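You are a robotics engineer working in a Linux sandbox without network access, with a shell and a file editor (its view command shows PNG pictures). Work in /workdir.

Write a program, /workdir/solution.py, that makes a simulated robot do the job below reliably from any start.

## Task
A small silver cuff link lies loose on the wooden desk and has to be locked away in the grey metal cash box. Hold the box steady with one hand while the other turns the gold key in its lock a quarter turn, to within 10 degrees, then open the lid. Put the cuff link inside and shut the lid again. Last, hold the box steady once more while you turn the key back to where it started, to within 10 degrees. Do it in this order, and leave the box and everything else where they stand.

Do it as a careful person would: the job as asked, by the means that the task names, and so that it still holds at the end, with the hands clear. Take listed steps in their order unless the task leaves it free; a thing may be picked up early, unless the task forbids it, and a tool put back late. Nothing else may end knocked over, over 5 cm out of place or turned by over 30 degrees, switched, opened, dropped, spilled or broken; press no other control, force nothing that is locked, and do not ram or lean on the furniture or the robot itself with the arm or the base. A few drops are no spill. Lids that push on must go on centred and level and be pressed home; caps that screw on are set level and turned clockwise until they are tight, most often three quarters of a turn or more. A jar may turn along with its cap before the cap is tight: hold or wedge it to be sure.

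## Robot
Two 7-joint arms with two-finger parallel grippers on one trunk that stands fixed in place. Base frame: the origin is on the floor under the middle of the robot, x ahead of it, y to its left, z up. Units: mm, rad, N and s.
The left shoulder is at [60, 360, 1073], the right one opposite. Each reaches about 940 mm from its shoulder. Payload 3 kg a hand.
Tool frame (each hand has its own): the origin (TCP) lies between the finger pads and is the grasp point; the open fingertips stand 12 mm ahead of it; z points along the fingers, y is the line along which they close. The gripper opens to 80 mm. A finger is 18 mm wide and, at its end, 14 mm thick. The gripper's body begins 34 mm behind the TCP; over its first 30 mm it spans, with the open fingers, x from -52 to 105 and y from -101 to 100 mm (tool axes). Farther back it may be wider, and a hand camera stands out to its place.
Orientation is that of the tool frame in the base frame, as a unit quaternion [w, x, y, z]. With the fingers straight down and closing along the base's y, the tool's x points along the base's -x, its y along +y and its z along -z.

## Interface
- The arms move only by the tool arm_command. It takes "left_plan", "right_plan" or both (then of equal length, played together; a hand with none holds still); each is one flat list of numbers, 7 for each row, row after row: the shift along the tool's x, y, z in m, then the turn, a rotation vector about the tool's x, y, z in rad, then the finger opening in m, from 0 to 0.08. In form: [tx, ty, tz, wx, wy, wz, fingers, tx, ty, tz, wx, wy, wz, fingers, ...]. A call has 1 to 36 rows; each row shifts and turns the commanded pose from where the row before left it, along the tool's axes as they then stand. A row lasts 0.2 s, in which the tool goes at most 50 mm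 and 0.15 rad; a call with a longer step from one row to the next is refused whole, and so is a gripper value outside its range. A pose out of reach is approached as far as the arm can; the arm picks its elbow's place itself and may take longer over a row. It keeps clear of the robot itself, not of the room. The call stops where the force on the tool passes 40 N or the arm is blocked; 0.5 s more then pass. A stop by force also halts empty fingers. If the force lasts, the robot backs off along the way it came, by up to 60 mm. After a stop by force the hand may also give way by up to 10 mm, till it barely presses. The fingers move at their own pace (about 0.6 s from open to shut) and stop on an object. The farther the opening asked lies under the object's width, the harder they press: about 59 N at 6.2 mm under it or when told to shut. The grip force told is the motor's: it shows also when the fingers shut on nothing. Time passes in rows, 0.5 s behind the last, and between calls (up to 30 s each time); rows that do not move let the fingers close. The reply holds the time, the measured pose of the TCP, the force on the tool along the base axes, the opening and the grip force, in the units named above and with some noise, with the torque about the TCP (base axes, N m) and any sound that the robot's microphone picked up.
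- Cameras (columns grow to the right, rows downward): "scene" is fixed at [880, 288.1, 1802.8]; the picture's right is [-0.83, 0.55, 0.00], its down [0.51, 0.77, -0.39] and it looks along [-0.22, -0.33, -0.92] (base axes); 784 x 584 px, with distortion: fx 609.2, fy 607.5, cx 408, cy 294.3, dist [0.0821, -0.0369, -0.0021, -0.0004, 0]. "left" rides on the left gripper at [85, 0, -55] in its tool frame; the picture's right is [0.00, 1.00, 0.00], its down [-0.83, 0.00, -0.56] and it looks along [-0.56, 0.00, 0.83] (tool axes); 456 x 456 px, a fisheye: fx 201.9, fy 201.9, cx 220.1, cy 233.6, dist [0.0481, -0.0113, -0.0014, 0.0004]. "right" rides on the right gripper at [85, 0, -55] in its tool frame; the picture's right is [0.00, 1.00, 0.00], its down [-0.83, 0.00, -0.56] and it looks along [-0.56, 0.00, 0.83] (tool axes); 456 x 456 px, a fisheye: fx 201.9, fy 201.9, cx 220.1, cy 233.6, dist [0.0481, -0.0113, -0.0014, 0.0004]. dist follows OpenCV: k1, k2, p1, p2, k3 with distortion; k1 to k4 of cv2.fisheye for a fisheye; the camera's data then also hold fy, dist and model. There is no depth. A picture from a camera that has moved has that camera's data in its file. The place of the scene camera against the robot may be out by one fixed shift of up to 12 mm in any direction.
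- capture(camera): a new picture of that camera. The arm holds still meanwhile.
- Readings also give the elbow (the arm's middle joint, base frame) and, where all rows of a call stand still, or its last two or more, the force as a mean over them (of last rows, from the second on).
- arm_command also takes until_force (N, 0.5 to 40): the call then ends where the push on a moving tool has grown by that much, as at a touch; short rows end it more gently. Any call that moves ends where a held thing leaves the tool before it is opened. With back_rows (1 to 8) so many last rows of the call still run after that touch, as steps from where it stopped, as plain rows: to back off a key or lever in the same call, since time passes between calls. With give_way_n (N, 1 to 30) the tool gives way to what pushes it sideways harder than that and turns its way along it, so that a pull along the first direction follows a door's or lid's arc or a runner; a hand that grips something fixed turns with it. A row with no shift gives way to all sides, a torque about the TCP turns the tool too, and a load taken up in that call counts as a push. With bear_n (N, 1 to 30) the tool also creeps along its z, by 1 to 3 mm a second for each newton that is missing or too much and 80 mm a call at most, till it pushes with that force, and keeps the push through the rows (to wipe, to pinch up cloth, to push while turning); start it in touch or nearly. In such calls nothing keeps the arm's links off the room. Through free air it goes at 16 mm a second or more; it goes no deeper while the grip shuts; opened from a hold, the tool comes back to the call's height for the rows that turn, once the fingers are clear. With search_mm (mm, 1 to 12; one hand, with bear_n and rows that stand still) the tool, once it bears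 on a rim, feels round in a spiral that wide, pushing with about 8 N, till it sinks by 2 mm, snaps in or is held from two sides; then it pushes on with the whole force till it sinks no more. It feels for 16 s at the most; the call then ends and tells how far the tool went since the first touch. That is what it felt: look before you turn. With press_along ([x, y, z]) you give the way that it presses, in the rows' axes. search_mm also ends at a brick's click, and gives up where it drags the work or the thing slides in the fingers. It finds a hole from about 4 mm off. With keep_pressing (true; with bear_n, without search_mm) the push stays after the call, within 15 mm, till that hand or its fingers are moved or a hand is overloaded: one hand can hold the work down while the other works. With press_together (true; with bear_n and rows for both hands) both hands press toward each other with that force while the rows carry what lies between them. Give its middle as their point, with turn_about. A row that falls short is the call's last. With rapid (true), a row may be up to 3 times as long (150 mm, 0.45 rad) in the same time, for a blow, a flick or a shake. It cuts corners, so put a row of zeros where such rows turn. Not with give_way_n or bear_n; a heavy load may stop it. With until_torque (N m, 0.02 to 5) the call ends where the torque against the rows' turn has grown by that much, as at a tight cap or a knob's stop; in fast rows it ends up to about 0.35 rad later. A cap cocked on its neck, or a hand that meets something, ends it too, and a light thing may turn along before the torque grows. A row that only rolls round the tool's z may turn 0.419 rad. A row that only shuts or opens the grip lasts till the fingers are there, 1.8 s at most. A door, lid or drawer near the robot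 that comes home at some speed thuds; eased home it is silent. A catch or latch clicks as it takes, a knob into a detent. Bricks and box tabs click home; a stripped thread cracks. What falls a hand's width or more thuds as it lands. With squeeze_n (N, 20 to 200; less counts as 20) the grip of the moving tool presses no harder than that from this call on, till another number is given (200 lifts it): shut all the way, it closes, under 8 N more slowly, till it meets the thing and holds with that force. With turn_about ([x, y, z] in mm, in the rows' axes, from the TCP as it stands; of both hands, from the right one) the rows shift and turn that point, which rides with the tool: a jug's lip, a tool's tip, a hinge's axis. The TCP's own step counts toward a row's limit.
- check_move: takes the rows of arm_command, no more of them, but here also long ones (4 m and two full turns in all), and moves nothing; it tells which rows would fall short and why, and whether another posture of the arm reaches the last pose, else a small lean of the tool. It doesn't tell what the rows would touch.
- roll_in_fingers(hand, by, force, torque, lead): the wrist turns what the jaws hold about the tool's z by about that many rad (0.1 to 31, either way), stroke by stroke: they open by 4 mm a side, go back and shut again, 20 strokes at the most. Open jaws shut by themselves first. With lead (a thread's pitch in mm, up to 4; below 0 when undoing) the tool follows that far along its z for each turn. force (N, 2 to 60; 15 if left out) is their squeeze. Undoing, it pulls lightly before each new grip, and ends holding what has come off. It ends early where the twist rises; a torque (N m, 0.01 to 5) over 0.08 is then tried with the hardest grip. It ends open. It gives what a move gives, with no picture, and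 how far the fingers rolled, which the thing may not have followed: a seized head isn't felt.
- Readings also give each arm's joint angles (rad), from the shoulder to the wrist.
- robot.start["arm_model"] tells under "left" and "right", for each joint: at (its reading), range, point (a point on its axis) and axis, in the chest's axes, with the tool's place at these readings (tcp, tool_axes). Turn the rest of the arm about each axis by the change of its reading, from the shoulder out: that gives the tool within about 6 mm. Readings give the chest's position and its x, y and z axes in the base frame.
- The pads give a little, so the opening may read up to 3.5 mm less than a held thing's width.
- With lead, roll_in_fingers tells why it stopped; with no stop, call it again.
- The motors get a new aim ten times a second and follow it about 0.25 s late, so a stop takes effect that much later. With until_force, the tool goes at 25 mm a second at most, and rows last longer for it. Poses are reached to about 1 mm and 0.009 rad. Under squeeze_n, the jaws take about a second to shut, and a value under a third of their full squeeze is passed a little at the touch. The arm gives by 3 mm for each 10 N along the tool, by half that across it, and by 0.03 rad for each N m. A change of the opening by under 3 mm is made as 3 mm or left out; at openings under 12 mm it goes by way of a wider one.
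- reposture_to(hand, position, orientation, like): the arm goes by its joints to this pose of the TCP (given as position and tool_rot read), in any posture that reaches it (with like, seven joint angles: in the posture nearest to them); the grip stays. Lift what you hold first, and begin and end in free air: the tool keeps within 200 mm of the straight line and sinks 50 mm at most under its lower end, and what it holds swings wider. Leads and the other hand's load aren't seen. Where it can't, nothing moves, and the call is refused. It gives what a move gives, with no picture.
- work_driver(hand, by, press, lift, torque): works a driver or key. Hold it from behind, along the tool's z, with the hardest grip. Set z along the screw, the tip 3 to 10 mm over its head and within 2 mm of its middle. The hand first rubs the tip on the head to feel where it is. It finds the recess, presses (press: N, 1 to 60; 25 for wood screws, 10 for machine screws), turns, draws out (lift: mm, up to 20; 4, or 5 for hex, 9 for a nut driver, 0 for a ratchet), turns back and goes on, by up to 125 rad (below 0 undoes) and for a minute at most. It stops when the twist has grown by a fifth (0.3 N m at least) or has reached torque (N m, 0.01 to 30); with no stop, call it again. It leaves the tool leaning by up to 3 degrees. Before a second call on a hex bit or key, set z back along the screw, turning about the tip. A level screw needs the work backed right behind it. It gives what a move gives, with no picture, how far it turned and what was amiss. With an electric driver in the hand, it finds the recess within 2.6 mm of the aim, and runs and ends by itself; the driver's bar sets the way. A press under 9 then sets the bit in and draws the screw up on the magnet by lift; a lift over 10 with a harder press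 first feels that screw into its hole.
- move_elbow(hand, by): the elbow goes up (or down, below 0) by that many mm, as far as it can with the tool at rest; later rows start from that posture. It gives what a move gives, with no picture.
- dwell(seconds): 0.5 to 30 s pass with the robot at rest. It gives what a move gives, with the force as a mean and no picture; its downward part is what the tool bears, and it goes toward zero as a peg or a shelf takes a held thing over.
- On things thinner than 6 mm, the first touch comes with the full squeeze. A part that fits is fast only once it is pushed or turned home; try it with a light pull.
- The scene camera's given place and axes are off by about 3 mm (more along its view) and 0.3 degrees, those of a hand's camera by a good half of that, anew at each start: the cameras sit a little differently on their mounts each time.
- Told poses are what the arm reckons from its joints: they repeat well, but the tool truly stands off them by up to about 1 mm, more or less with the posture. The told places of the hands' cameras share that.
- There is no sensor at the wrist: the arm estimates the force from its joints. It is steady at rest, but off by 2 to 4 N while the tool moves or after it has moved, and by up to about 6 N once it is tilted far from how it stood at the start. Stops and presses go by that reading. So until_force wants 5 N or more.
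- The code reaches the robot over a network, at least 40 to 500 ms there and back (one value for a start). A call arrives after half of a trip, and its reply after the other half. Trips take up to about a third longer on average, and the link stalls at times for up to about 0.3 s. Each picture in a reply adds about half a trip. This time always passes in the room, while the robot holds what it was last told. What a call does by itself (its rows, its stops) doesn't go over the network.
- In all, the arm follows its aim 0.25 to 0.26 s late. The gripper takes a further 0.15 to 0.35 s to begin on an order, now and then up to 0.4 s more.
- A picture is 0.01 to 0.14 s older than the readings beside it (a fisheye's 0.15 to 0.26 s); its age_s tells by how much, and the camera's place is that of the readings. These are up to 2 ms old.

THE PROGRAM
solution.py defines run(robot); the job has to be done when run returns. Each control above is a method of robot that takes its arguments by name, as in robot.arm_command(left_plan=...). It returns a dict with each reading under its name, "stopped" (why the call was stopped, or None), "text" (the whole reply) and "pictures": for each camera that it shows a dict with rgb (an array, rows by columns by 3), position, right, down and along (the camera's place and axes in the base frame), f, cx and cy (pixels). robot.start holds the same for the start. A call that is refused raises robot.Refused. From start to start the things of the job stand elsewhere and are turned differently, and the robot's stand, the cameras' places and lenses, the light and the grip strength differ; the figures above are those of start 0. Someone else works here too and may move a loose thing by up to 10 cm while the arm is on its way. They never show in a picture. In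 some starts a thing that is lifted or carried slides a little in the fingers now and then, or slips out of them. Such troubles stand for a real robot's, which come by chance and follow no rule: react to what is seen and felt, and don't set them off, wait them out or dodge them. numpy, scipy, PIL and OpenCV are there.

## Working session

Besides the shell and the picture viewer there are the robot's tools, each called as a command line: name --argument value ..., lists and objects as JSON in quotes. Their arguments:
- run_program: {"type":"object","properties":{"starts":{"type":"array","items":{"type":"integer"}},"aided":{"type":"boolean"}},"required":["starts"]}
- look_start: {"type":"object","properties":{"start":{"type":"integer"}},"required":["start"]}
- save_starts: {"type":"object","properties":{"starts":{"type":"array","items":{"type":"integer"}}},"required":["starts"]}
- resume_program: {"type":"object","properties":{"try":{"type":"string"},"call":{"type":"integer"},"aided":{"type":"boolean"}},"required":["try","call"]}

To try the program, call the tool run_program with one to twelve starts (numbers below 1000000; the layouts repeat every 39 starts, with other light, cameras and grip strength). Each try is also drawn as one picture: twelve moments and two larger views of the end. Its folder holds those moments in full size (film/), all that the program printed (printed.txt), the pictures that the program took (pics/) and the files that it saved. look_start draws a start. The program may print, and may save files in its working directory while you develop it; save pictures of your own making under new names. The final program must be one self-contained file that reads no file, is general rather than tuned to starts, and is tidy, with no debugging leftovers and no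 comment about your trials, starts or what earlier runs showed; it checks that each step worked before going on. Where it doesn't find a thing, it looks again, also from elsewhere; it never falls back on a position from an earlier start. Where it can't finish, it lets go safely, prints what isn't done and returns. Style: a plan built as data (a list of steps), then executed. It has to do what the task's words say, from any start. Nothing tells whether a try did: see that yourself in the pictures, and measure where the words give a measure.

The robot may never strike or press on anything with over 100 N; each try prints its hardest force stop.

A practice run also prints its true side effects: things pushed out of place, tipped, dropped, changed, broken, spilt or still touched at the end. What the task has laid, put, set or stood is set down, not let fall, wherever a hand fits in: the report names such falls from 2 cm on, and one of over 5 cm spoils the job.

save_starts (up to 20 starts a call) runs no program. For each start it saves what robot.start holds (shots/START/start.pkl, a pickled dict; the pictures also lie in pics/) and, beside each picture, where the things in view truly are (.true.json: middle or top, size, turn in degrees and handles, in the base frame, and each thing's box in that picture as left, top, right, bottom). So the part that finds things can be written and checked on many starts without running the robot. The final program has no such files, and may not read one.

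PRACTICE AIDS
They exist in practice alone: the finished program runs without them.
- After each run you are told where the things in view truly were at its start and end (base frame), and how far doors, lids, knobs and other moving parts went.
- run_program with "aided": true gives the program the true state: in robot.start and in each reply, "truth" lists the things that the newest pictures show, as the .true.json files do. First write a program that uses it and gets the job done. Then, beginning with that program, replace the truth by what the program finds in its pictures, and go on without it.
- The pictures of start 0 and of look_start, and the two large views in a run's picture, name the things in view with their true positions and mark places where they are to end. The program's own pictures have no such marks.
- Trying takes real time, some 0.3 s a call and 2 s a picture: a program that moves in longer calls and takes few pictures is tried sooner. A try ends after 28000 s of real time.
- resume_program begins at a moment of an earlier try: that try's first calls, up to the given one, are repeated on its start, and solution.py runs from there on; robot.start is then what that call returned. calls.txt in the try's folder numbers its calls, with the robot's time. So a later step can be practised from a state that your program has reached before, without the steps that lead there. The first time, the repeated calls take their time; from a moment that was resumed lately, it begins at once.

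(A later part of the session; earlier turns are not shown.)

View /workdir/runs/043_start708221/film.png

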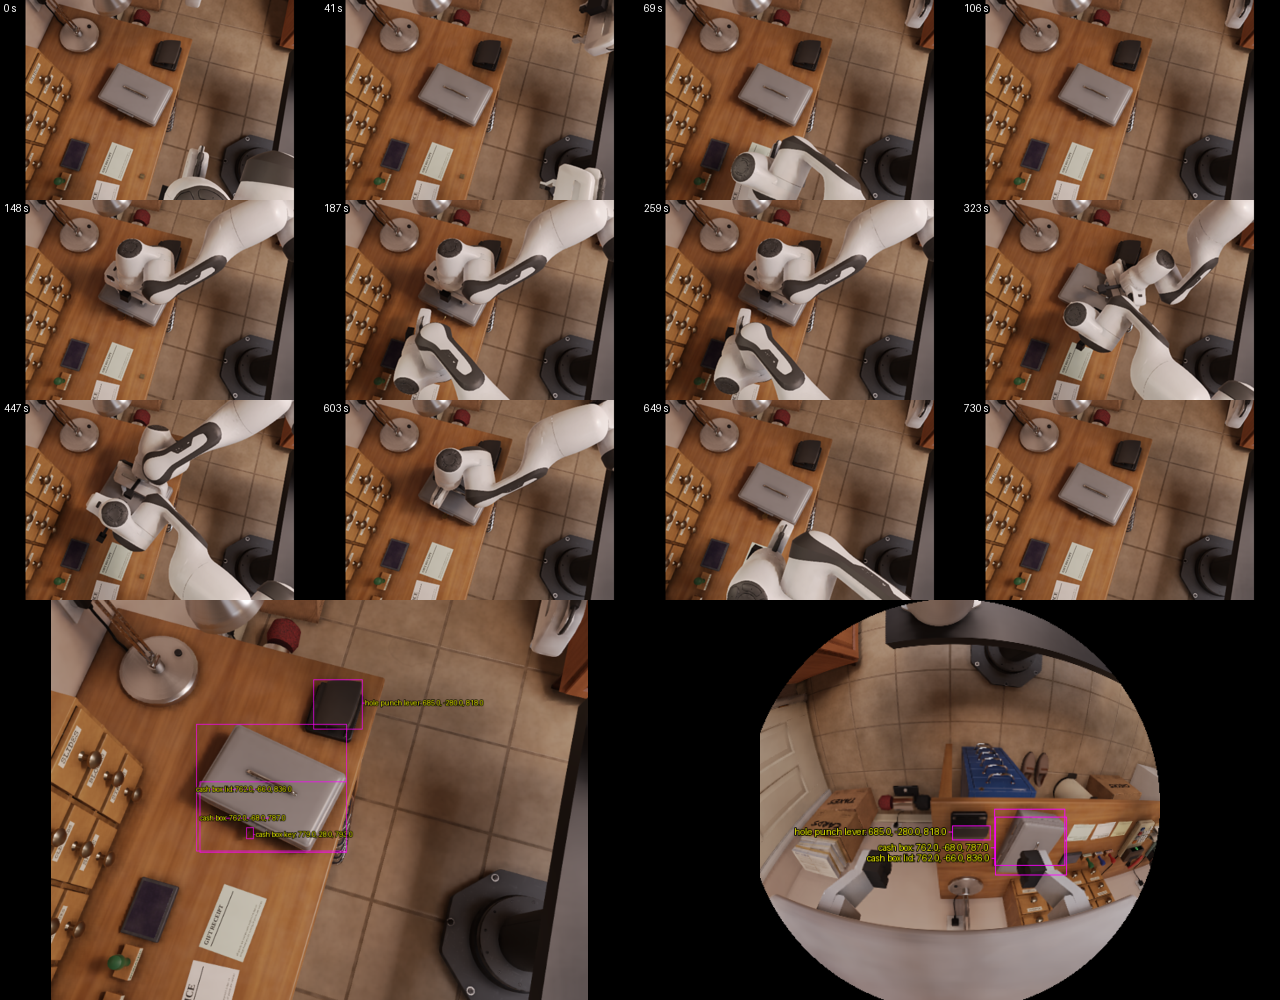

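```bash
cd /workdir; cat src/i_job.py
```

```text
# ---------------------------------------------------------------- the job

LOCKED, UNLOCKED = 0.0, 90.0
KEY_THERE, KEY_NEAR = 4.5, 6.5      # degrees from its goal; the second does where the key will go no farther
FORCE_STOP = 40.0                   # the robot stops a move at this force; presses stay below it
AHEAD = np.array([750, 100, DESK])  # the middle of the stretch of desk that is searched
HANDY = 810.0                       # up to this x the arms reach straight down to the desk
OUTWARD = {"left": 1, "right": -1}


class Worker:
    """What is known of the desk, and the ways of getting about and looking that all steps use."""

    def __init__(self, robot):
        self.robot, self.hands = robot, Hands(robot)
        self.planner = Planner(self.hands.arms, lambda points: np.full(points.shape[:-1], 1e3))
        self.mounts, self.scene_shift, self.views = {}, np.zeros(3), []
        self.box, self.lid = None, 0.0

    def solids(self, hand, desk=True):
        """What a hand has to keep clear of, besides the room."""
        things = [] if self.box is None else box_solids(self.box, self.lid) + [desk_solid(self.box)] * desk
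        return things + self.hands.solids(OTHER[hand])

    def go(self, hand, poses, step=8.0, **options):
        stop = self.hands.move(hand, poses, step, **options)
        if stop:
            raise Trouble(f"the {hand} hand was stopped: {stop}")

    def travel(self, hand, tool, posture=None):
        """Goes through free air to a pose. A posture that it does not get to is not chosen again in this step."""
        arm, shunned = self.hands.arms[hand], self.planner.shunned[hand]
        posture = arm.solve(tool[None])[0][0] if posture is None else posture
        shunned.append(posture)
        route = self.planner.route(hand, self.hands.joints(hand), posture, self.solids(hand))
        if route is None:
            raise Trouble(f"there is no free way for the {hand} arm")
        stages = [q for a, b in zip(route, route[1:]) for q in np.linspace(a, b, int(np.abs(b - a).max()) + 2)[1:]]
        for q, there in zip(stages, [arm.tool_at(q) for q in stages[:-1]] + [tool]):
            stop = self.hands.reposture(hand, there, q)
            if stop:
                raise Trouble(f"the {hand} arm was stopped on its way: {stop}")
        shunned.pop()

    def retreat(self, hand):
        """Draws a hand back from whatever it is close to, if that gives it room without closing in on another thing."""
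        tool, posture, solids = self.hands.tool(hand), self.hands.joints(hand), self.solids(hand)
        now, back = self.planner.gaps(hand, posture, solids), -tool[:3, 2]
        if now.min() < 10:
            ways = unit([back, *(way for way in itertools.product((-1, 0, 1), repeat=3) if way @ back > 0)])
            paths = np.array([between(tool, shifted(tool, 40 * way), 9, 1) for way in ways])
            postures, good = self.hands.arms[hand].follow(paths, np.tile(posture, (len(paths), 1)))
            gaps = self.planner.gaps(hand, postures, solids)
            good &= (gaps > np.minimum(now - 3, 10)).all((1, 2)) & (gaps[:, -1].min(1) > now.min() + 3)
            if good.any():
                merit = gaps.min(2).mean(1) + 10 * ways @ back
                self.hands.move(hand, paths[good][merit[good].argmax()], 6)

    def approach(self, way):
        if abs(self.hands.asked[way.hand] - way.opening) > 1:
            self.hands.grip(way.hand, way.opening)
        self.travel(way.hand, way.path[0], way.postures[0])

    def go_back(self, way):
        """Goes back along a way, from wherever the hand is on it, to where it took hold."""
        nearest = np.linalg.norm((way.path[1:-1] - self.hands.tool(way.hand))[:, :3, 3], axis=1).argmin()
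        self.hands.move(way.hand, way.path[nearest + 1:0:-1], 6)

    def park(self, *hands):
        for hand in hands:
            home = pose((400, 330 * OUTWARD[hand], 1150), pointing(-EZ, -EX))
            if np.linalg.norm(self.hands.tool(hand)[:3, 3] - home[:3, 3]) > 10:
                self.travel(hand, home)

    def shot(self, hand):
        self.hands.rest(hand, 1)
        return self.robot.capture(camera=hand)["pictures"][hand]

    def picture(self, hand):
        data = self.shot(hand)
        return Picture(data, self.hands.tool(hand) @ self.mounts[hand], self.hands.width(hand))

    def scene(self):
        data = self.robot.capture(camera="scene")["pictures"]["scene"]
        return Picture(data, shifted(told_frame(data), self.scene_shift))

    def look(self, hands, target, sides, far, within=50):
        """Pictures of a target from about the given sides and distance, each by the hand that gets there best."""
        pictures = []
        for side in sides:
            ways = [self.planner.look(hand, target, side, far, self.solids(hand), within) for hand in hands]
            if any(ways):
                way = min(filter(None, ways), key=lambda way: way.cost)
                self.park(*(hand for hand in hands if hand != way.hand))
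                self.approach(way)
                pictures.append(self.picture(way.hand))
        return pictures


class Job(Worker):
    """The steps. Each checks its own work, and raises Trouble where that fails."""

    def __init__(self, robot):
        super().__init__(robot)
        self.stand = None                           # where the box was found
        self.key, self.failed = None, []            # the key's angle if it is known; kinds of strokes that have failed
        self.hold = self.free_force = None          # the way of the hand that steadies the box; its reading in free air
        self.swing, self.holds_lid = None, False    # the way to swing the lid
        self.link, self.guesses = None, []          # where the link lies if that is known, and where it may lie
        self.place = None                           # the way to set the link down

    # -------- looking round

    def survey(self):
        """Draws both hands back, and takes five pictures with each, to find the box and what is in the way."""
        hands, points, views = self.hands, [], []
        axes = turn(EY, -40) @ pointing(-EZ, -EX)
        right, down, _ = (axes @ LENS_AXES).T
        stands = {hand: pose((430, 235 * OUTWARD[hand], 1190), axes) for hand in HANDS}
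        for hand in HANDS:
            hands.grip(hand, WIDE_OPEN)
            self.travel(hand, stands[hand])
        for hand in HANDS:
            shots, tools = [], []
            for by in (right, down, -right, -down, 0 * down):
                self.go(hand, [shifted(stands[hand], 65 * by)], 40)
                shots.append(self.shot(hand))
                tools.append(hands.tool(hand))
            self.mounts[hand] = camera_mount(shots, tools[-1])
            views.append([Picture(data, tool @ self.mounts[hand], WIDE_OPEN) for data, tool in zip(shots, tools)])
            found = stereo_points(views[-1][-1:] + views[-1][:-1])
            points.append(found[distance(found, hands.solids(OTHER[hand])) > 50])
        middles, scene = [pictures[-1] for pictures in views], self.scene()
        fits = [fit_box(middles, guess, 12) for guess in box_guesses(middles + [scene], 2)]
        self.box = fits[int(fits[1][1] > fits[0][1] + 0.08)][0]
        if self.box[:3, 0] @ self.box[:3, 3] > 0:
            self.box = self.box @ HALF_TURN
        self.scene_shift += (self.box - fit_box([scene], self.box, 14)[0])[:3, 3]
        points = np.vstack(points)
        outline = [block(self.box, (-FRONT - 12, -SIDE, 0), (FRONT + 12, SIDE, BAR_TOP))]
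        self.planner.room = Room(points[distance(points, outline) > 22])
        spots = [spot for pictures in views for spot in self.spots(pictures, AHEAD, (300, 650), 2.5)]
        self.guesses = [place for _, place in sorted(spots, key=lambda spot: -spot[0])]
        self.views, self.stand = middles, self.box
        self.park(*HANDS)

    def read_key(self, hands):
        """Looks at the box's front, corrects the box's pose, and tells the key's angle, or None if no key shows."""
        sides = [self.box[:3, :3] @ (1, side, 0.85) for side in (-0.65, 0.65)]
        pictures = self.look(hands, carry(self.box, KEY), sides, 130)
        if not pictures:
            return None
        box, fit = fit_box(pictures, self.box, 9)
        if fit > 0.38:
            self.box = box
        angle, fit, aside = fit_key(pictures, self.box)
        if fit < 0.43:
            return None
        self.box = self.box @ pose(aside * EY)
        return float(np.clip(angle, LOCKED, UNLOCKED))

    def find_key(self):
        """Looks for the key on both long sides of the box; if it is on neither, the box is looked for anew."""
        self.release()
        for _ in range(2):
            self.key = self.read_key(HANDS)
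            if self.key is not None:
                return
            self.box = self.box @ HALF_TURN
        self.park(*HANDS)
        self.survey()
        raise Trouble("no key was to be seen on the box")

    def spots(self, pictures, centre, half, step):
        def bare(points):
            room = self.planner.room
            return (distance(points, body_solids(self.box)) > 6) & (room(points) > 12) & (room.margin(points) > -60)

        return link_spots(pictures, centre, half, step, bare)

    def scan(self, hands, centre, far):
        """Spots round a centre that look like the link from three sides."""
        pictures = self.look(hands, centre, [EZ + 0.45 * side for side in (EY, -EX, -EY)], far, 24)
        return self.spots(pictures, centre, 0.7 * far, far / 160) if len(pictures) > 2 else []

    def find_link(self, hands=HANDS):
        """Looks closely at the likely spots; if the link is at none, looks over the desk from elsewhere for more."""
        areas = self.guesses[:1] + [np.array([720, y, DESK]) for y in (350, 0, -300)]
        for area in [None, *areas]:
            guesses = self.guesses if area is None else [place for _, place in self.scan(hands, area, 380)]
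            found = []
            for guess in guesses[:3]:
                if not found or max(found, key=lambda spot: spot[0])[0] < 0.25:
                    found += self.scan(hands, guess, 190)
            if any(likeness > 0.1 for likeness, _ in found):
                self.link = max(found, key=lambda spot: spot[0])[1]
                return
        raise Trouble("the cuff link is not to be seen")

    # -------- the key

    def steady(self, way):
        """Sets a hand's open fingertips on the lid."""
        hands, hand = self.hands, way.hand
        self.approach(way)
        self.go(hand, [shifted(way.path[1], 8 * EZ)], 10)
        self.hold, self.free_force = way, hands.force(hand)
        hands.nudge(hand, -16 * EZ, 2, until_force=6)
        hands.bear(hand, -15 * EZ, self.free_force, 4)
        if not -10 < (hands.tool(hand) - way.path[1])[2, 3] < 4:
            raise Trouble("the shut lid is not where the hand feels for it")

    def release(self):
        if self.hold:
            way, self.hold = self.hold, None
            self.hands.bear(way.hand, -4 * EZ, self.free_force)
            self.hands.nudge(way.hand, 15 * EZ, 5)
            self.hands.move(way.hand, [way.path[0]])

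    def pinch(self, way):
        hands, hand = self.hands, way.hand
        first, last, lean, flip = way.detail.rolls
        hands.bear(self.hold.hand, -18 * EZ, self.free_force)
        self.go(hand, [way.path[1] @ pose(-6 * EZ)], 6)
        self.go(hand, [way.path[1]], 3)
        hands.grip(hand, 0)
        hands.rest(hand)
        if first != last:
            rolls = np.linspace(first, last, abs(last - first) // 5 + 1)[1:]
            hands.move(hand, [self.box @ pinch_tool(roll, lean, flip) for roll in rolls], 5)
        hands.grip(hand, way.opening)
        self.go(hand, [way.path[3]], 6)

    def press(self, way):
        """Presses harder and harder till the finger has gone the whole way. The other hand leans against it.

        The press ends early if the finger slips aside, or if the box begins to tip or slide and takes that hand along.
        """
        hands, hand, holder = self.hands, way.hand, self.hold.hand
        push, aim = self.box[:3, :3] @ way.detail.push, self.box[:3, :3] @ way.detail.aim
        hands.bear(holder, -31 * EZ - 12 * aim * [1, 1, 0], self.free_force)
        self.go(hand, [way.path[1] @ pose(-6 * EZ)], 6)
        self.go(hand, [way.path[1], shifted(way.path[1], 2 * push)], 3)
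        zero, held, key = hands.force(hand), hands.tool(holder), carry(self.box, KEY)
        for _ in range(24):
            force, spare = zero - hands.force(hand), FORCE_STOP - 1 - np.linalg.norm(hands.force(hand))
            past = carry(hands.tool(hand) @ inverse(way.path[2]), key) - key
            taken = (hands.tool(holder) - held)[:3, 3]
            if spare < 2 or past @ push > force @ push / 9 - 1 or np.linalg.norm(np.cross(past, push)) > 7.5:
                break
            if taken[2] > 0.45 or np.linalg.norm(taken) > 3:
                break
            missing = aim * (max(force @ aim, 0) + min(0.65 * spare, 7 if aim[2] < 0.2 else 4)) - force
            if hands.nudge(hand, 0.38 * missing / max(1, np.linalg.norm(missing) / 9), 2.5):
                break
        hands.bear(hand, 0 * EZ, zero, 6)
        hands.nudge(hand, -3 * push, 3)
        hands.bear(holder, -18 * EZ, self.free_force, 3)
        self.go(hand, [way.path[3]], 6)

    def turn_key(self, goal):
        """Stroke after stroke, with the other hand on the lid, till the key is seen to stand at the goal."""
        for _ in range(14):
            if self.key is None:
                self.find_key()
            before, sense, way = self.key, np.sign(goal - self.key), None
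            if abs(goal - before) > (KEY_NEAR if self.failed else KEY_THERE):
                way, hold = self.planner.key(self.box, before, goal, self.hold, self.failed)
            if way is None:
                if abs(goal - before) > KEY_NEAR:
                    self.key = None
                    raise Trouble("no arm reaches the key")
                self.failed = []
                self.release()
                return self.park(*HANDS)
            drift = inverse(self.stand) @ self.box
            if np.linalg.norm(drift[:3, 3]) > 35 or abs(drift[1, 0]) > np.sin(np.radians(20)):
                raise Trouble("the box slides before the key turns")
            self.key, self.failed = None, self.failed + way.detail.kinds
            if not self.hold or (self.hold.hand, self.hold.detail) != (hold.hand, hold.detail):
                self.release()
                self.park(way.hand)
                self.steady(hold)
            self.approach(way)
            if way.detail.push is None:
                self.pinch(way)
            else:
                self.press(way)
            self.key = self.read_key([way.hand])
            if self.key is not None and sense * (self.key - before) >= 6:
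                del self.failed[-len(way.detail.kinds):]
        raise Trouble("the key does not turn far enough")

    # -------- the lid

    def read_lid(self, hand):
        side = self.box[:3, 0] * 0.3 - unit(self.box[:3, 3] * [1, 1, 0]) + EZ
        pictures = self.look([hand], carry(self.box, (-30, 0, 100)), [side], 330) + [self.scene()]
        angle, self.box = fit_lid(pictures, self.box)
        return angle

    def take_lid(self, way):
        """Comes in along the first leg of a swing's path, and takes hold of the lid."""
        self.approach(way)
        self.go(way.hand, [shifted(way.path[1], 10 * unit((way.path[0] - way.path[1])[:3, 3]))], 6)
        self.go(way.hand, [way.path[1]], 3)
        if way.detail.width:
            self.hands.grip(way.hand, 0, way.detail.squeeze)
            self.hands.rest(way.hand)
            if abs(self.hands.width(way.hand) - way.detail.width) > 4.5:
                raise Trouble("the fingers missed the lid")
        self.holds_lid = True

    def lower_lid(self):
        way = self.swing
        self.go_back(way)
        self.hands.grip(way.hand, way.opening)
        self.lid, self.holds_lid = 0.0, False
        self.go(way.hand, [way.path[0]], 6)

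    def open_lid(self):
        """Lays the lid back on its stop, or holds it up where no arm can do that. A new try begins at the key."""
        if self.lid or self.holds_lid:
            self.shut_lid()
        if self.key is None:
            self.turn_key(UNLOCKED)
        if self.link is None:
            self.find_link()
        way, angle, self.place, spot = self.planner.lid_and_link(self.box, [self.link, *self.spare_spots()])
        if way is None:
            raise Trouble("the arms do not reach the lid, the cuff link and the inside of the box in turn")
        if spot is not self.link:
            self.move_link(spot)
        self.swing, self.key = way, None
        self.park(OTHER[way.hand])
        self.take_lid(way)
        self.go(way.hand, way.path[2:-1])
        self.lid = angle
        if angle == LID_STOP:
            self.hands.grip(way.hand, way.opening)
            self.holds_lid = False
            self.go(way.hand, [way.path[-1]], 4)
            self.park(OTHER[self.place.hand])
        if self.read_lid(self.place.hand) < angle - 20:
            self.lid = 0.0
            raise Trouble("the lid did not come up")

    def shut_lid(self):
        """Goes back along the way that opened the lid."""
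        way = self.swing
        self.park(OTHER[way.hand])
        if self.lid == LID_STOP and not self.holds_lid:
            self.take_lid(way._replace(path=way.path[::-1], postures=way.postures[::-1]))
        if self.holds_lid:
            self.lower_lid()
        angle = self.read_lid(way.hand)
        if angle > 6:
            self.lid = LID_STOP if angle > LID_LEANS else angle
            raise Trouble("the lid is not shut")

    # -------- the cuff link

    def haul(self, way):
        """Takes the link by its top, carries it along a way and sets it down."""
        hands, hand = self.hands, way.hand
        spot, self.link, self.guesses = self.link, None, [self.link]
        self.approach(way)
        self.go(hand, [way.path[1] @ pose(-25 * EZ)], 10)
        there = self.spots([self.picture(hand)], spot, 10, 1.0)
        if not there or there[0][0] < 0.08:
            raise Trouble("the cuff link has gone from its place")
        self.go(hand, [way.path[1]], 5)
        hands.grip(hand, 0)
        hands.rest(hand)
        if not 1 < hands.width(hand) < 30:
            raise Trouble("the fingers missed the cuff link")
        stop = hands.move(hand, [*way.path[2:-1], shifted(way.path[-1], 12 * EZ)], 12)
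        self.guesses = [hands.tool(hand)[:3, 3] * [1, 1, 0] + DESK * EZ]
        hands.rest(hand, 4 if stop else 1)
        if hands.width(hand) < 1:
            raise Trouble("the cuff link has slipped from the fingers")
        if stop:
            self.planner.shunned[hand].append(way.postures[0])
            self.guesses = [spot]
            self.go_back(way)
            raise Trouble(f"the hand with the cuff link was stopped: {stop}")
        hands.move(hand, [shifted(way.path[-1], -EZ)], 3, until_force=7)
        hands.grip(hand, LINK_FREE)
        self.go(hand, [way.path[-2]])

    def spare_spots(self):
        """Free spots on the desk where the link could wait, the nearest to it first."""
        def free(points):
            gap = np.minimum(distance(points, box_solids(self.box, LID_STOP)), self.planner.room(points))
            return (gap > 70) & (self.planner.room.margin(points) > 35) & (points[..., 0] < HANDY)

        spots = bare_spots(self.views, self.box[:3, 3], free)[:14]
        return sorted(spots, key=lambda spot: np.linalg.norm(spot - self.link))

    def move_link(self, spot):
        """Takes the link to a spot from which it can be put in the box once the lid is open."""
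        for hand in HANDS:
            self.park(OTHER[hand])
            solids = self.solids(hand, desk=False)
            place = self.planner.desk_place(hand, spot, solids)
            way = place and self.planner.carry_link(place, self.link, self.box, solids)
            if way:
                self.haul(way)
                return self.find_link([hand])
        raise Trouble("no arm can take the cuff link out of the lid's way")

    def put_link(self):
        """If the link got away near the box, it is looked for inside as well as on the desk."""
        if not self.lid:
            self.open_lid()
        hand = self.place.hand
        if self.link is None and (distance(self.guesses, body_solids(self.box)) < 80).any():
            pictures = self.look([hand], carry(self.box, (0, 0, RIM + 8)), [EZ + self.box[:3, 0] / 5], 210, 30)
            if any(link_inside(picture, self.box) for picture in pictures):
                return
        if self.link is None:
            self.find_link([hand])
        way = self.planner.carry_link(self.place, self.link, self.box, self.solids(hand, desk=False))
        if way is None:
            self.shut_lid()
            raise Trouble("the open lid was in the way")
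        self.haul(way)
        if not link_inside(self.picture(hand), self.box):
            raise Trouble("the cuff link is not to be seen in the box")

    # -------- the end

    def back_off(self):
        """Lets go of all but a raised lid, and draws the hands back from whatever they are at."""
        self.release()
        for hand in HANDS:
            if not (self.holds_lid and self.swing.hand == hand):
                if self.hands.asked[hand] < LINK_FREE:
                    self.hands.grip(hand, np.clip(self.hands.width(hand) + 14, LINK_FREE, WIDE_OPEN))
                self.retreat(hand)

    def clear_hands(self):
        if self.holds_lid:
            self.park(OTHER[self.swing.hand])
            self.lower_lid()
        self.park(*HANDS)


Step = collections.namedtuple("Step", "what action arguments tries")

CLEAR_HANDS = Step("clear the hands", Job.clear_hands, (), 3)
PLAN = [
    Step("find the cash box", Job.survey, (), 3),
    Step("find the cuff link", Job.find_link, (), 3),
    Step("find the key", Job.find_key, (), 3),
    Step("turn the key a quarter turn", Job.turn_key, (UNLOCKED,), 6),
    Step("open the lid", Job.open_lid, (), 4),
    Step("put the cuff link in the box", Job.put_link, (), 6),
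    Step("shut the lid", Job.shut_lid, (), 4),
    Step("find the key again", Job.find_key, (), 3),
    Step("turn the key back", Job.turn_key, (LOCKED,), 6),
    CLEAR_HANDS,
]


def attempt(job, step):
    job.planner.shunned.clear()
    for tries in range(step.tries):
        try:
            if tries:
                job.back_off()
            step.action(job, *step.arguments)
            return True
        except (Trouble, job.robot.Refused) as trouble:
            print(f"Trying to {step.what}: {trouble}")
    return False


def run(robot):
    job = Job(robot)
    for done, step in enumerate(PLAN):
        if not attempt(job, step):
            attempt(job, Step("let go", Job.back_off, (), 1))
            attempt(job, CLEAR_HANDS)
            print("Not done:", "; ".join(step.what for step in PLAN[done:]))
            return
    print("The cuff link is locked away.")
```

```bash
cd /workdir; cat src/e_plan.py
```

```text
# ---------------------------------------------------------------- choosing how to stand

Way = collections.namedtuple("Way", "cost hand path postures opening detail")


def penalty(gap, want):
    """A cost that grows as a gap falls short of the wanted one."""
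    return (np.maximum(want - gap, 0) / want) ** 2


def hand_gap(paths, opening, solids, points=None):
    """The least gap between the hand and some solids, for each path of tool poses."""
    points = hand_points(opening) if points is None else points
    cloud = points @ paths[..., :3, :3].swapaxes(-1, -2) + paths[..., None, :3, 3]
    gaps = solids(cloud) if callable(solids) else distance(cloud, solids)
    return gaps.min((1, 2))


class Planner:
    """Finds postures that reach, and that keep clear of the box, the desk, the room and the other arm."""

    def __init__(self, arms, room):
        self.arms, self.room = arms, room
        self.shunned = collections.defaultdict(list)    # for each hand, postures that it could not get to

    def ways(self, hand, paths, opening, costs, details, solids, most=250):
        """Those paths that an arm can follow, the best first."""
        arm = self.arms[hand]
        keep = np.flatnonzero(arm.in_reach(paths).all(1))
        if len(keep):
            gap = hand_gap(paths[keep], opening, self.room)
            costs = np.array(costs, float)
            costs[keep] += 2 * penalty(gap, 32) + 12 * penalty(gap, 20)
            keep = keep[gap > 4]
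            keep = keep[np.argsort(costs[keep])][:most]
        if not len(keep):
            return []
        first, ok = arm.solve(paths[keep, 0])
        postures, good = arm.follow(paths[keep], first)
        centres = arm.centres(postures.reshape(-1, 7))
        to_room = (self.room(centres) - arm.RADII).reshape(len(keep), -1).min(1)
        to_box = (distance(centres, solids) - arm.RADII).reshape(len(keep), -1).min(1)
        costs = costs[keep] + arm.strain(postures).max(1) + 3 * penalty(to_room, 35) + 2 * penalty(to_box, 20)
        good &= ok & (to_room > 4) & (to_box > 4)
        for posture in self.shunned[hand]:
            good &= apart(first, posture) > 0.25
        return [Way(costs[i], hand, paths[keep[i]], postures[i], opening, details[keep[i]])
                for i in np.argsort(costs) if good[i]]

    def occupied(self, way, poses):
        return [s for k in poses for s in self.arms[way.hand].solids(way.postures[k], way.path[k], way.opening)]

    def beside(self, way, poses, hand, paths, opening, costs, solids):
        """The cheapest way for a hand that keeps clear of the other hand, at some poses of that one's way."""
        keep = np.flatnonzero(self.arms[hand].in_reach(paths).all(1))
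        if not len(keep):
            return None
        busy = self.occupied(way, poses)
        gaps = np.minimum(hand_gap(paths[keep], opening, busy, hand_points(opening)[::2]),
                          hand_gap(paths[keep], opening, busy, WRIST) - WRIST_RADIUS)
        keep, gaps = keep[gaps > 10], gaps[gaps > 10]
        found = self.ways(hand, paths[keep], opening, costs[keep] + 3 * penalty(gaps, 28), keep, solids + busy, 60)
        return found[0] if found else None

    @staticmethod
    def best_pair(ways, partner, tries=14):
        """The way that is cheapest together with its partner. Ways very like one that was tried are passed over."""
        best, tried = (np.inf, None, None), []
        for way in sorted(ways, key=lambda way: way.cost):
            if len(tried) >= tries * (1 if best[1] else 3):
                break
            if any(np.abs(way.postures[[0, -1]] - postures).max() < 0.16 for postures in tried):
                continue
            tried.append(way.postures[[0, -1]])
            other = partner(way) if way.cost + 1 < best[0] else None
            if other and way.cost + other.cost < best[0]:
                best = (way.cost + other.cost, way, other)
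        return best

    @staticmethod
    @functools.cache
    def holds():
        """Paths in the box frame that press both open fingertips on the lid, and their costs.

        The push at the key tends to swing the box round the holding fingers, the less so the nearer they are to it.
        So the hand leans a little, to bear more on the finger that is in front.
        """
        turns = [turn(EY, 2.5) @ turn(EZ, heading) @ turn(EY, tilt) @ pointing(-EZ, EX)
                 for heading in range(0, 360, 15) for tilt in (-45, -30, -15, 0, 15)]
        tips = finger_points(WIDE_OPEN)
        touches = np.array([pose((x, y, TOP - (tips @ axes[2]).min()), axes)
                            for axes in turns for x in (-25, 0, 25) for y in range(-80, 81, 20)])
        here = np.eye(4)
        feet = np.einsum("nij,kj->nki", touches[:, :3], [(0, 47, 12, 1), (0, -47, 12, 1)])
        clear = (np.abs(feet[..., :2]) < [FRONT - 16, SIDE - 20]).all((1, 2))
        clear &= hand_gap(touches[:, None], WIDE_OPEN, box_solids(here), PALM) > 8
        clear &= hand_gap(touches[:, None], WIDE_OPEN, lid_solids(here, 0)[2:], tips) > 6
        touches = touches[clear]
        costs = (60 - touches[:, 0, 3]) / 35 + np.abs(touches[:, 1, 3]) / 400 + 1 + touches[:, 2, 2]
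        return np.stack([touches @ pose(-60 * EZ), touches], 1), costs

    def key_ways(self, hand, box, strokes, opening, goal, sense, failed):
        """Ways to make one of the strokes: the more progress the better, and rather not of a kind that has failed."""
        if not strokes:
            return []
        paths = np.array([s.path for s in strokes])
        keep = np.flatnonzero(self.arms[hand].in_reach(box @ paths).all(1))
        if not len(keep):
            return []
        here = np.eye(4)
        gaps = hand_gap(paths[keep, 1:3], opening, body_solids(here) + lid_solids(here, 0) + [desk_solid(here)])
        keep, gaps = keep[gaps > 2.5], gaps[gaps > 2.5]
        left = np.array([sense * (goal - strokes[i].end) + 4 for i in keep])
        costs = np.array([strokes[i].cost + 2 * sum(map(failed.count, strokes[i].kinds)) for i in keep])
        costs += 4 * penalty(gaps, 7) + np.where(left > 0, 1 + left / 9, 0)
        return self.ways(hand, box @ paths[keep], opening, costs, [strokes[i] for i in keep],
                         box_solids(box) + [desk_solid(box)])

    def key(self, box, angle, goal, keep=None, failed=()):
        """The way for the next stroke at the key, and the way for the hand that steadies the box meanwhile."""
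        sense, (holds, costs), best = np.sign(goal - angle), self.holds(), (np.inf, None, None)
        for thorough, last_resort in ((False, False), (True, False), (True, True)):
            presses = far_strokes(angle, goal, -box[0, :3]) if last_resort else press_strokes(angle, goal, thorough)
            kinds = [(presses, WIDE_OPEN), (pinch_strokes(angle, goal), PINCH_OPEN)]
            for hand, other in (HANDS, HANDS[::-1]):
                ways = [way for kind in kinds for way in self.key_ways(hand, box, *kind, goal, sense, failed)]
                same = keep is not None and keep.hand == other and np.arange(len(holds)) == keep.detail
                pair = self.best_pair(ways, lambda way: self.beside(
                    way, range(4), other, box @ holds, WIDE_OPEN,
                    costs * (1 + 4 * max(way.detail.aim[2], 0)) - 0.7 * same, box_solids(box)))
                best = min(best, pair, key=lambda pair: pair[0])
            if best[1] and (thorough or best[1].detail.cost < 3.5 and not failed):
                break
        return best[1:]

    def lid_ways(self, hand, box, widest):
        """Ways to swing the lid open so far."""
        here, found = np.eye(4), []
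        kinds = [(handle_swings, HANDLE_OPEN), (tab_swings, WIDE_OPEN), (hook_swings, WIDE_OPEN)]
        for kind, opening in kinds[:3 if widest < LID_FALLS else 2]:
            swings = kind(widest)
            paths = np.array([s.path for s in swings])
            gaps = np.min([hand_gap(paths[:, k + 1, None], opening, box_solids(here, angle) + [desk_solid(here)], PALM)
                           for k, angle in enumerate(swings[0].angles)], 0)
            keep = np.flatnonzero(gaps > 4)
            costs = np.array([s.cost for s in swings]) + 3 * penalty(gaps, 12)
            found += self.ways(hand, box @ paths[keep], opening, costs[keep], [swings[i] for i in keep],
                               box_solids(box) + [desk_solid(box)])
        return sorted(found, key=lambda way: way.cost)

    def lid_and_link(self, box, spots):
        """A way to open the lid, its angle then, a way to set the link down inside, and the spot to take it from.

        The lid is laid back on its stop if an arm can do that; else one hand holds it up for the other.
        The first spot is where the link lies; bringing it to another one beforehand is a last resort.
        """
        paths, costs = link_places()
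        best = (np.inf, None, None, None, None)
        for angle, dislike in ((LID_STOP, 0), (82, 1.5), (69, 2), (57, 5)):
            if best[0] < dislike + 5:
                break
            solids = box_solids(box, angle)
            gaps = hand_gap(box @ paths, LINK_FREE, lid_solids(box, angle), HULL)
            free, price = box @ paths[gaps > 6], (costs + 3 * penalty(gaps, 25))[gaps > 6]
            swings = {hand: self.lid_ways(hand, box, angle) for hand in HANDS}
            for carrier in HANDS:
                if angle == LID_STOP:
                    places = self.ways(carrier, free, LINK_FREE, price, price, solids)
                    cost, swing, place = self.best_pair(sum(swings.values(), []) if places else [], lambda _: places[0])
                else:
                    cost, swing, place = self.best_pair(swings[OTHER[carrier]], lambda way: self.beside(
                        way, [-1], carrier, free, LINK_FREE, price, solids), 60)
                for spot in spots:
                    total = cost + dislike + (spot is not spots[0]) * (5 + np.linalg.norm(spot - spots[0]) / 150)
                    if total + 1.5 < best[0]:
                        busy = self.occupied(swing, [-1]) if angle < LID_STOP else []
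                        haul = self.carry_link(place, spot, box, solids + busy)
                        if haul and total + haul.cost / 2 < best[0]:
                            best = (total + haul.cost / 2, swing, angle, place, spot)
        return best[1:]

    def desk_place(self, hand, spot, solids):
        """A way to set the link down on the desk."""
        paths = np.array([[pose(spot + (LINK_GRIP + up) * EZ, axes) for up in (30, 0)]
                          for axes in downward_axes(range(0, 360, 30), (18,))])
        costs = 20 * (1 + paths[:, 0, 2, 2]) + 9 * penalty(hand_gap(paths, LINK_OPEN, solids), 30)
        found = self.ways(hand, paths, LINK_FREE, costs, costs, solids)
        return found[0] if found else None

    def carry_link(self, place, spot, box, solids):
        """A way to take the link from a spot and bring it to its place: short, low, and straight if the lid allows."""
        above, share = place.path[0], np.linspace(0, 1, 15)
        first, last = spot + (LINK_GRIP + 14) * EZ, above[:3, 3]
        corners = [carry(box, turn(EZ, heading) @ EX * far) for heading in range(0, 360, 20) for far in (230, 300)]
        tracks, lengths = [], []
        for corner, rise, top in itertools.product([(first + last) / 2, *corners], (0, 0.25, 0.5, 0.7), (0, 80, 170)):
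            ends = np.array([first, corner, last])[:, :2]
            run = np.cumsum([0, *np.linalg.norm(np.diff(ends, axis=0), axis=1)])
            height = np.interp(share, (rise, rise + 0.2, 0.92, 1), (first[2], last[2] + top, last[2] + top, last[2]))
            tracks.append(np.column_stack([np.interp(share * run[2], run, line) for line in ends.T] + [height]))
            lengths.append((4 * run[2] - 3 * np.linalg.norm(ends[2] - ends[0])) / 300 + (height - first[2]).mean() / 40)
        tracks = np.array(tracks)
        clear = distance(tracks[:, 2:], solids).min(1) > 28
        lengths += 5 * (1 - self.room.margin(tracks) / 40).clip(0, 2).mean(1)
        tracks, lengths = tracks[clear], lengths[clear]
        grips = np.array([[pose(spot + LINK_GRIP * EZ - back * axes[:, 2], axes) for back in (55, 0)]
                          for axes in downward_axes(range(0, 360, 30), (18, 36))])
        gaps = hand_gap(grips, LINK_OPEN, solids)
        free = (gaps > 5) & (hand_gap(grips, LINK_OPEN, [desk_solid(box)]) > 2.5)
        spins = Rotation.from_matrix(grips[:, 1, :3, :3].swapaxes(1, 2) @ above[:3, :3]).as_rotvec()
        costs = np.linalg.norm(spins, axis=1) + 20 * (1 + grips[:, 1, 2, 2]) + 3 * penalty(gaps, 15)
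        picks = self.ways(place.hand, grips[free], LINK_OPEN, costs[free], spins[free], solids)[:30]
        options = sorted(itertools.product(picks, (0, 0.3), range(len(tracks))),
                         key=lambda option: option[0].cost + option[1] + lengths[option[2]])
        cloud = np.vstack([HULL, [(0, 0, LINK_GRIP)]])
        for begin in range(0, min(len(options), 12000), 600):
            paths, costs = [], []
            for pick, wait, k in options[begin:begin + 600]:
                spin = pick.detail * np.interp(share, (wait, 0.8), (0, 1))[:, None]
                turns = pick.path[1, :3, :3] @ Rotation.from_rotvec(spin).as_matrix()
                paths.append([*pick.path, *map(pose, tracks[k], turns), place.path[1]])
                costs.append(pick.cost + lengths[k])
            paths = np.array(paths)
            gaps = hand_gap(paths[:, 3:-2], LINK_OPEN, solids, cloud)
            costs = np.array(costs) + 3 * penalty(gaps, 20)
            found = self.ways(place.hand, paths[gaps > 8], LINK_OPEN, costs[gaps > 8], gaps[gaps > 8], solids, 60)
            if found:
                return found[0]
        return None

    def look(self, hand, target, toward, far, solids, within):
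        """A way to put a hand's camera at about that distance from a target, on the side that is given."""
        sides = np.array([turn(EZ, heading) @ turn(EY, -height) @ EX
                          for height in (25, 40, 55, 70, 85) for heading in range(0, 360, 20 if height < 80 else 90)])
        off = np.degrees(np.arccos(np.clip(sides @ unit(toward), -1, 1)))
        paths, costs = [], []
        for side, miss in zip(sides[off < within], off[off < within]):
            hidden = distance(target + np.arange(30, far, 8)[:, None] * side, solids).min() < 6
            for spin, scale, aim in itertools.product(range(0, 360, 30), (1, 1.3), (0, 25)):
                axes = turn(side, spin) @ pointing(-side, EZ + EX) @ turn(EX, -aim) @ LENS_AXES.T
                paths.append([pose(target + scale * far * side - axes @ LENS, axes)])
                costs.append((2 * miss / within) ** 2 + 3 * (scale - 1) + aim / 50 + 5 * hidden)
        paths = np.array(paths)
        gaps = hand_gap(paths, WIDE_OPEN, solids, HULL)
        keep = gaps > 18
        found = self.ways(hand, paths[keep], WIDE_OPEN, (costs + 3 * penalty(gaps, 50))[keep], gaps[keep], solids, 100)
        return found[0] if found else None

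    def gaps(self, hand, postures, solids):
        """Two least gaps for each posture: between the arm and the solids, and between the arm and the room."""
        arm = self.arms[hand]
        tcp, axes, _ = arm.forward(postures.reshape(-1, 7))
        cloud = np.concatenate([HULL @ axes.swapaxes(1, 2) + tcp[:, None], arm.centres(postures.reshape(-1, 7))], 1)
        radii = np.concatenate([np.zeros(len(HULL)), arm.RADII])
        gaps = (np.stack([distance(cloud, solids), self.room(cloud)], 1) - radii).min(2)
        return gaps.reshape(*postures.shape[:-1], 2)

    def route(self, hand, start, goal, solids):
        """Postures that lead through free air from one posture to another, as roomily as may be; or None.

        A gap may be under the wanted one only near an end at which that same gap is.
        """
        ends = np.array([start, goal])
        at_ends = self.gaps(hand, ends, solids) - 2

        def free(postures, wanted):
            growth = wanted - 8 + 3 * np.maximum(4 - at_ends, 0)
            near_ends = (at_ends + growth * apart(postures[..., None, :], ends)[..., None]).min(-2)
            return (self.gaps(hand, postures, solids) > np.minimum(wanted, near_ends)).all(-1)

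        for wanted, rounds in ((45, 6), (28, 10), (16, 20), (8, 30)):
            chain = explore(self.arms[hand], ends, functools.partial(free, wanted=wanted), rounds)
            if chain:
                return straighten(chain, functools.partial(free, wanted=wanted))
        return None


def apart(a, b):
    return np.abs((a - b) * Arm.SWEEP).max(-1)


def advance(roots, aims, free):
    """How far each posture gets toward its aim in a short free leg."""
    steps = (aims - roots) / np.maximum(apart(aims, roots) / 0.3, 1)[:, None]
    legs = roots[:, None] + steps[:, None] * np.arange(11)[:, None] / 10
    return legs[np.arange(len(roots)), np.cumprod(free(legs[:, 1:]), 1).sum(1)]


def explore(arm, ends, free, rounds, count=24):
    """A chain of free legs between two postures, or None: a tree of chains grows from each till they meet."""
    trees, random = [[[q]] for q in ends], np.random.default_rng(rounds)
    for side in [1, 0] * rounds:
        tips, rivals = (np.array([chain[-1] for chain in trees[k]]) for k in (side, 1 - side))
        picks = np.int32(len(tips) * random.random(count) ** 0.5)
        tcp, axes, _ = arm.forward(tips[picks])
        shifts = random.normal(size=tcp.shape) + 2 * random.random((count, 1)) * (EZ - EX / 2 - axes[..., 2])
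        aims = arm.descend(np.array(list(map(pose, tcp + 90 * unit(shifts), axes))), tips[picks], 7, 0)[0]
        aims[::3] = (tips[picks] + random.normal(size=aims.shape) / 3 / arm.SWEEP)[::3]
        chains, aims, nearest = [trees[side][i] for i in picks], aims.clip(arm.low + 0.06, arm.high - 0.06), None
        while chains:
            roots = np.array([chain[-1] for chain in chains])
            reached = advance(roots, aims, free)
            met = np.flatnonzero(apart(reached, aims) < 1e-6)
            if nearest is not None and len(met):
                return (chains[met[0]] + trees[1 - side][nearest[met[0]]][::-1])[::1 - 2 * side]
            moved = np.flatnonzero(apart(reached, roots) > 0.05)
            chains = [chains[i] + [reached[i]] for i in moved]
            trees[side] += chains
            nearest = np.abs((reached[moved, None] - rivals) * arm.SWEEP).sum(2).argmin(1)
            aims = rivals[nearest]
    return None


def straighten(chain, free):
    """The same chain with the postures left out that can be passed by."""
    route, at = chain[:1], 0
    while at < len(chain) - 1:
        at = next((k for k in range(len(chain) - 1, at + 1, -1)
                   if free(np.linspace(route[-1], chain[k], int(apart(route[-1], chain[k]) / 0.03) + 3)).all()), at + 1)
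        route.append(chain[at])
    return route
```

```bash
cd /workdir; ls runs/043_start708221/pics/*.png | xargs -n1 basename | tr '\n' ' '; echo; ls -la --time-style=full-iso runs/043_*/film.png; grep -n capture runs/043_start708221/calls.txt | tail -30
```

```text
000_left.png 000_right.png 000_scene.png 009_left.png 013_left.png 016_left.png 020_left.png 023_left.png 027_right.png 030_right.png 034_right.png 037_right.png 041_right.png 042_scene.png 050_left.png 055_left.png 059_left.png 068_right.png 074_right.png 087_left.png 095_left.png 127_left.png 134_left.png 180_left.png 187_left.png 254_left.png 261_left.png 321_left.png 327_left.png 350_left.png 351_scene.png 357_left.png 361_left.png 366_left.png 369_left.png 376_left.png 388_left.png 395_left.png 405_right.png 406_scene.png 413_left.png 419_left.png 450_left.png 455_left.png 
-rw-r--r-- 1 agent agent 1497845 1970-01-01 00:00:00.000000000 +0000 runs/043_start233707/film.png
-rw-r--r-- 1 agent agent 1449962 1970-01-01 00:00:00.000000000 +0000 runs/043_start375011/film.png
-rw-r--r-- 1 agent agent 1316924 1970-01-01 00:00:00.000000000 +0000 runs/043_start485906/film.png
-rw-r--r-- 1 agent agent 1460627 1970-01-01 00:00:00.000000000 +0000 runs/043_start564990/film.png
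-rw-r--r-- 1 agent agent 1425055 1970-01-01 00:00:00.000000000 +0000 runs/043_start567070/film.png
-rw-r--r-- 1 agent agent 1425544 1970-01-01 00:00:00.000000000 +0000 runs/043_start638963/film.png
-rw-r--r-- 1 agent agent 1317848 1970-01-01 00:00:00.000000000 +0000 runs/043_start679111/film.png
-rw-r--r-- 1 agent agent 1391083 1970-01-01 00:00:00.000000000 +0000 runs/043_start708221/film.png
-rw-r--r-- 1 agent agent 1477609 1970-01-01 00:00:00.000000000 +0000 runs/043_start931949/film.png
-rw-r--r-- 1 agent agent 1426471 1970-01-01 00:00:00.000000000 +0000 runs/043_start979566/film.png
42:42 65.3 s capture
46:46 70.9 s capture
49:49 74.8 s capture
56:56 87.2 s capture
61:61 94.3 s capture
71:71 116.0 s capture
77:77 125.8 s capture
103:103 179.0 s capture
109:109 188.7 s capture
150:150 249.8 s capture
156:156 259.6 s capture
218:218 351.6 s capture
224:224 361.2 s capture
280:280 451.8 s capture
286:286 461.2 s capture
307:307 512.4 s capture
308:308 512.8 s capture
314:314 531.4 s capture
318:318 536.6 s capture
322:322 541.7 s capture
325:325 545.3 s capture
332:332 558.2 s capture
343:343 580.6 s capture
350:350 593.2 s capture
359:359 613.9 s capture
360:360 614.2 s capture
367:367 632.7 s capture
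373:373 642.9 s capture
402:402 701.3 s capture
407:407 709.6 s capture
```

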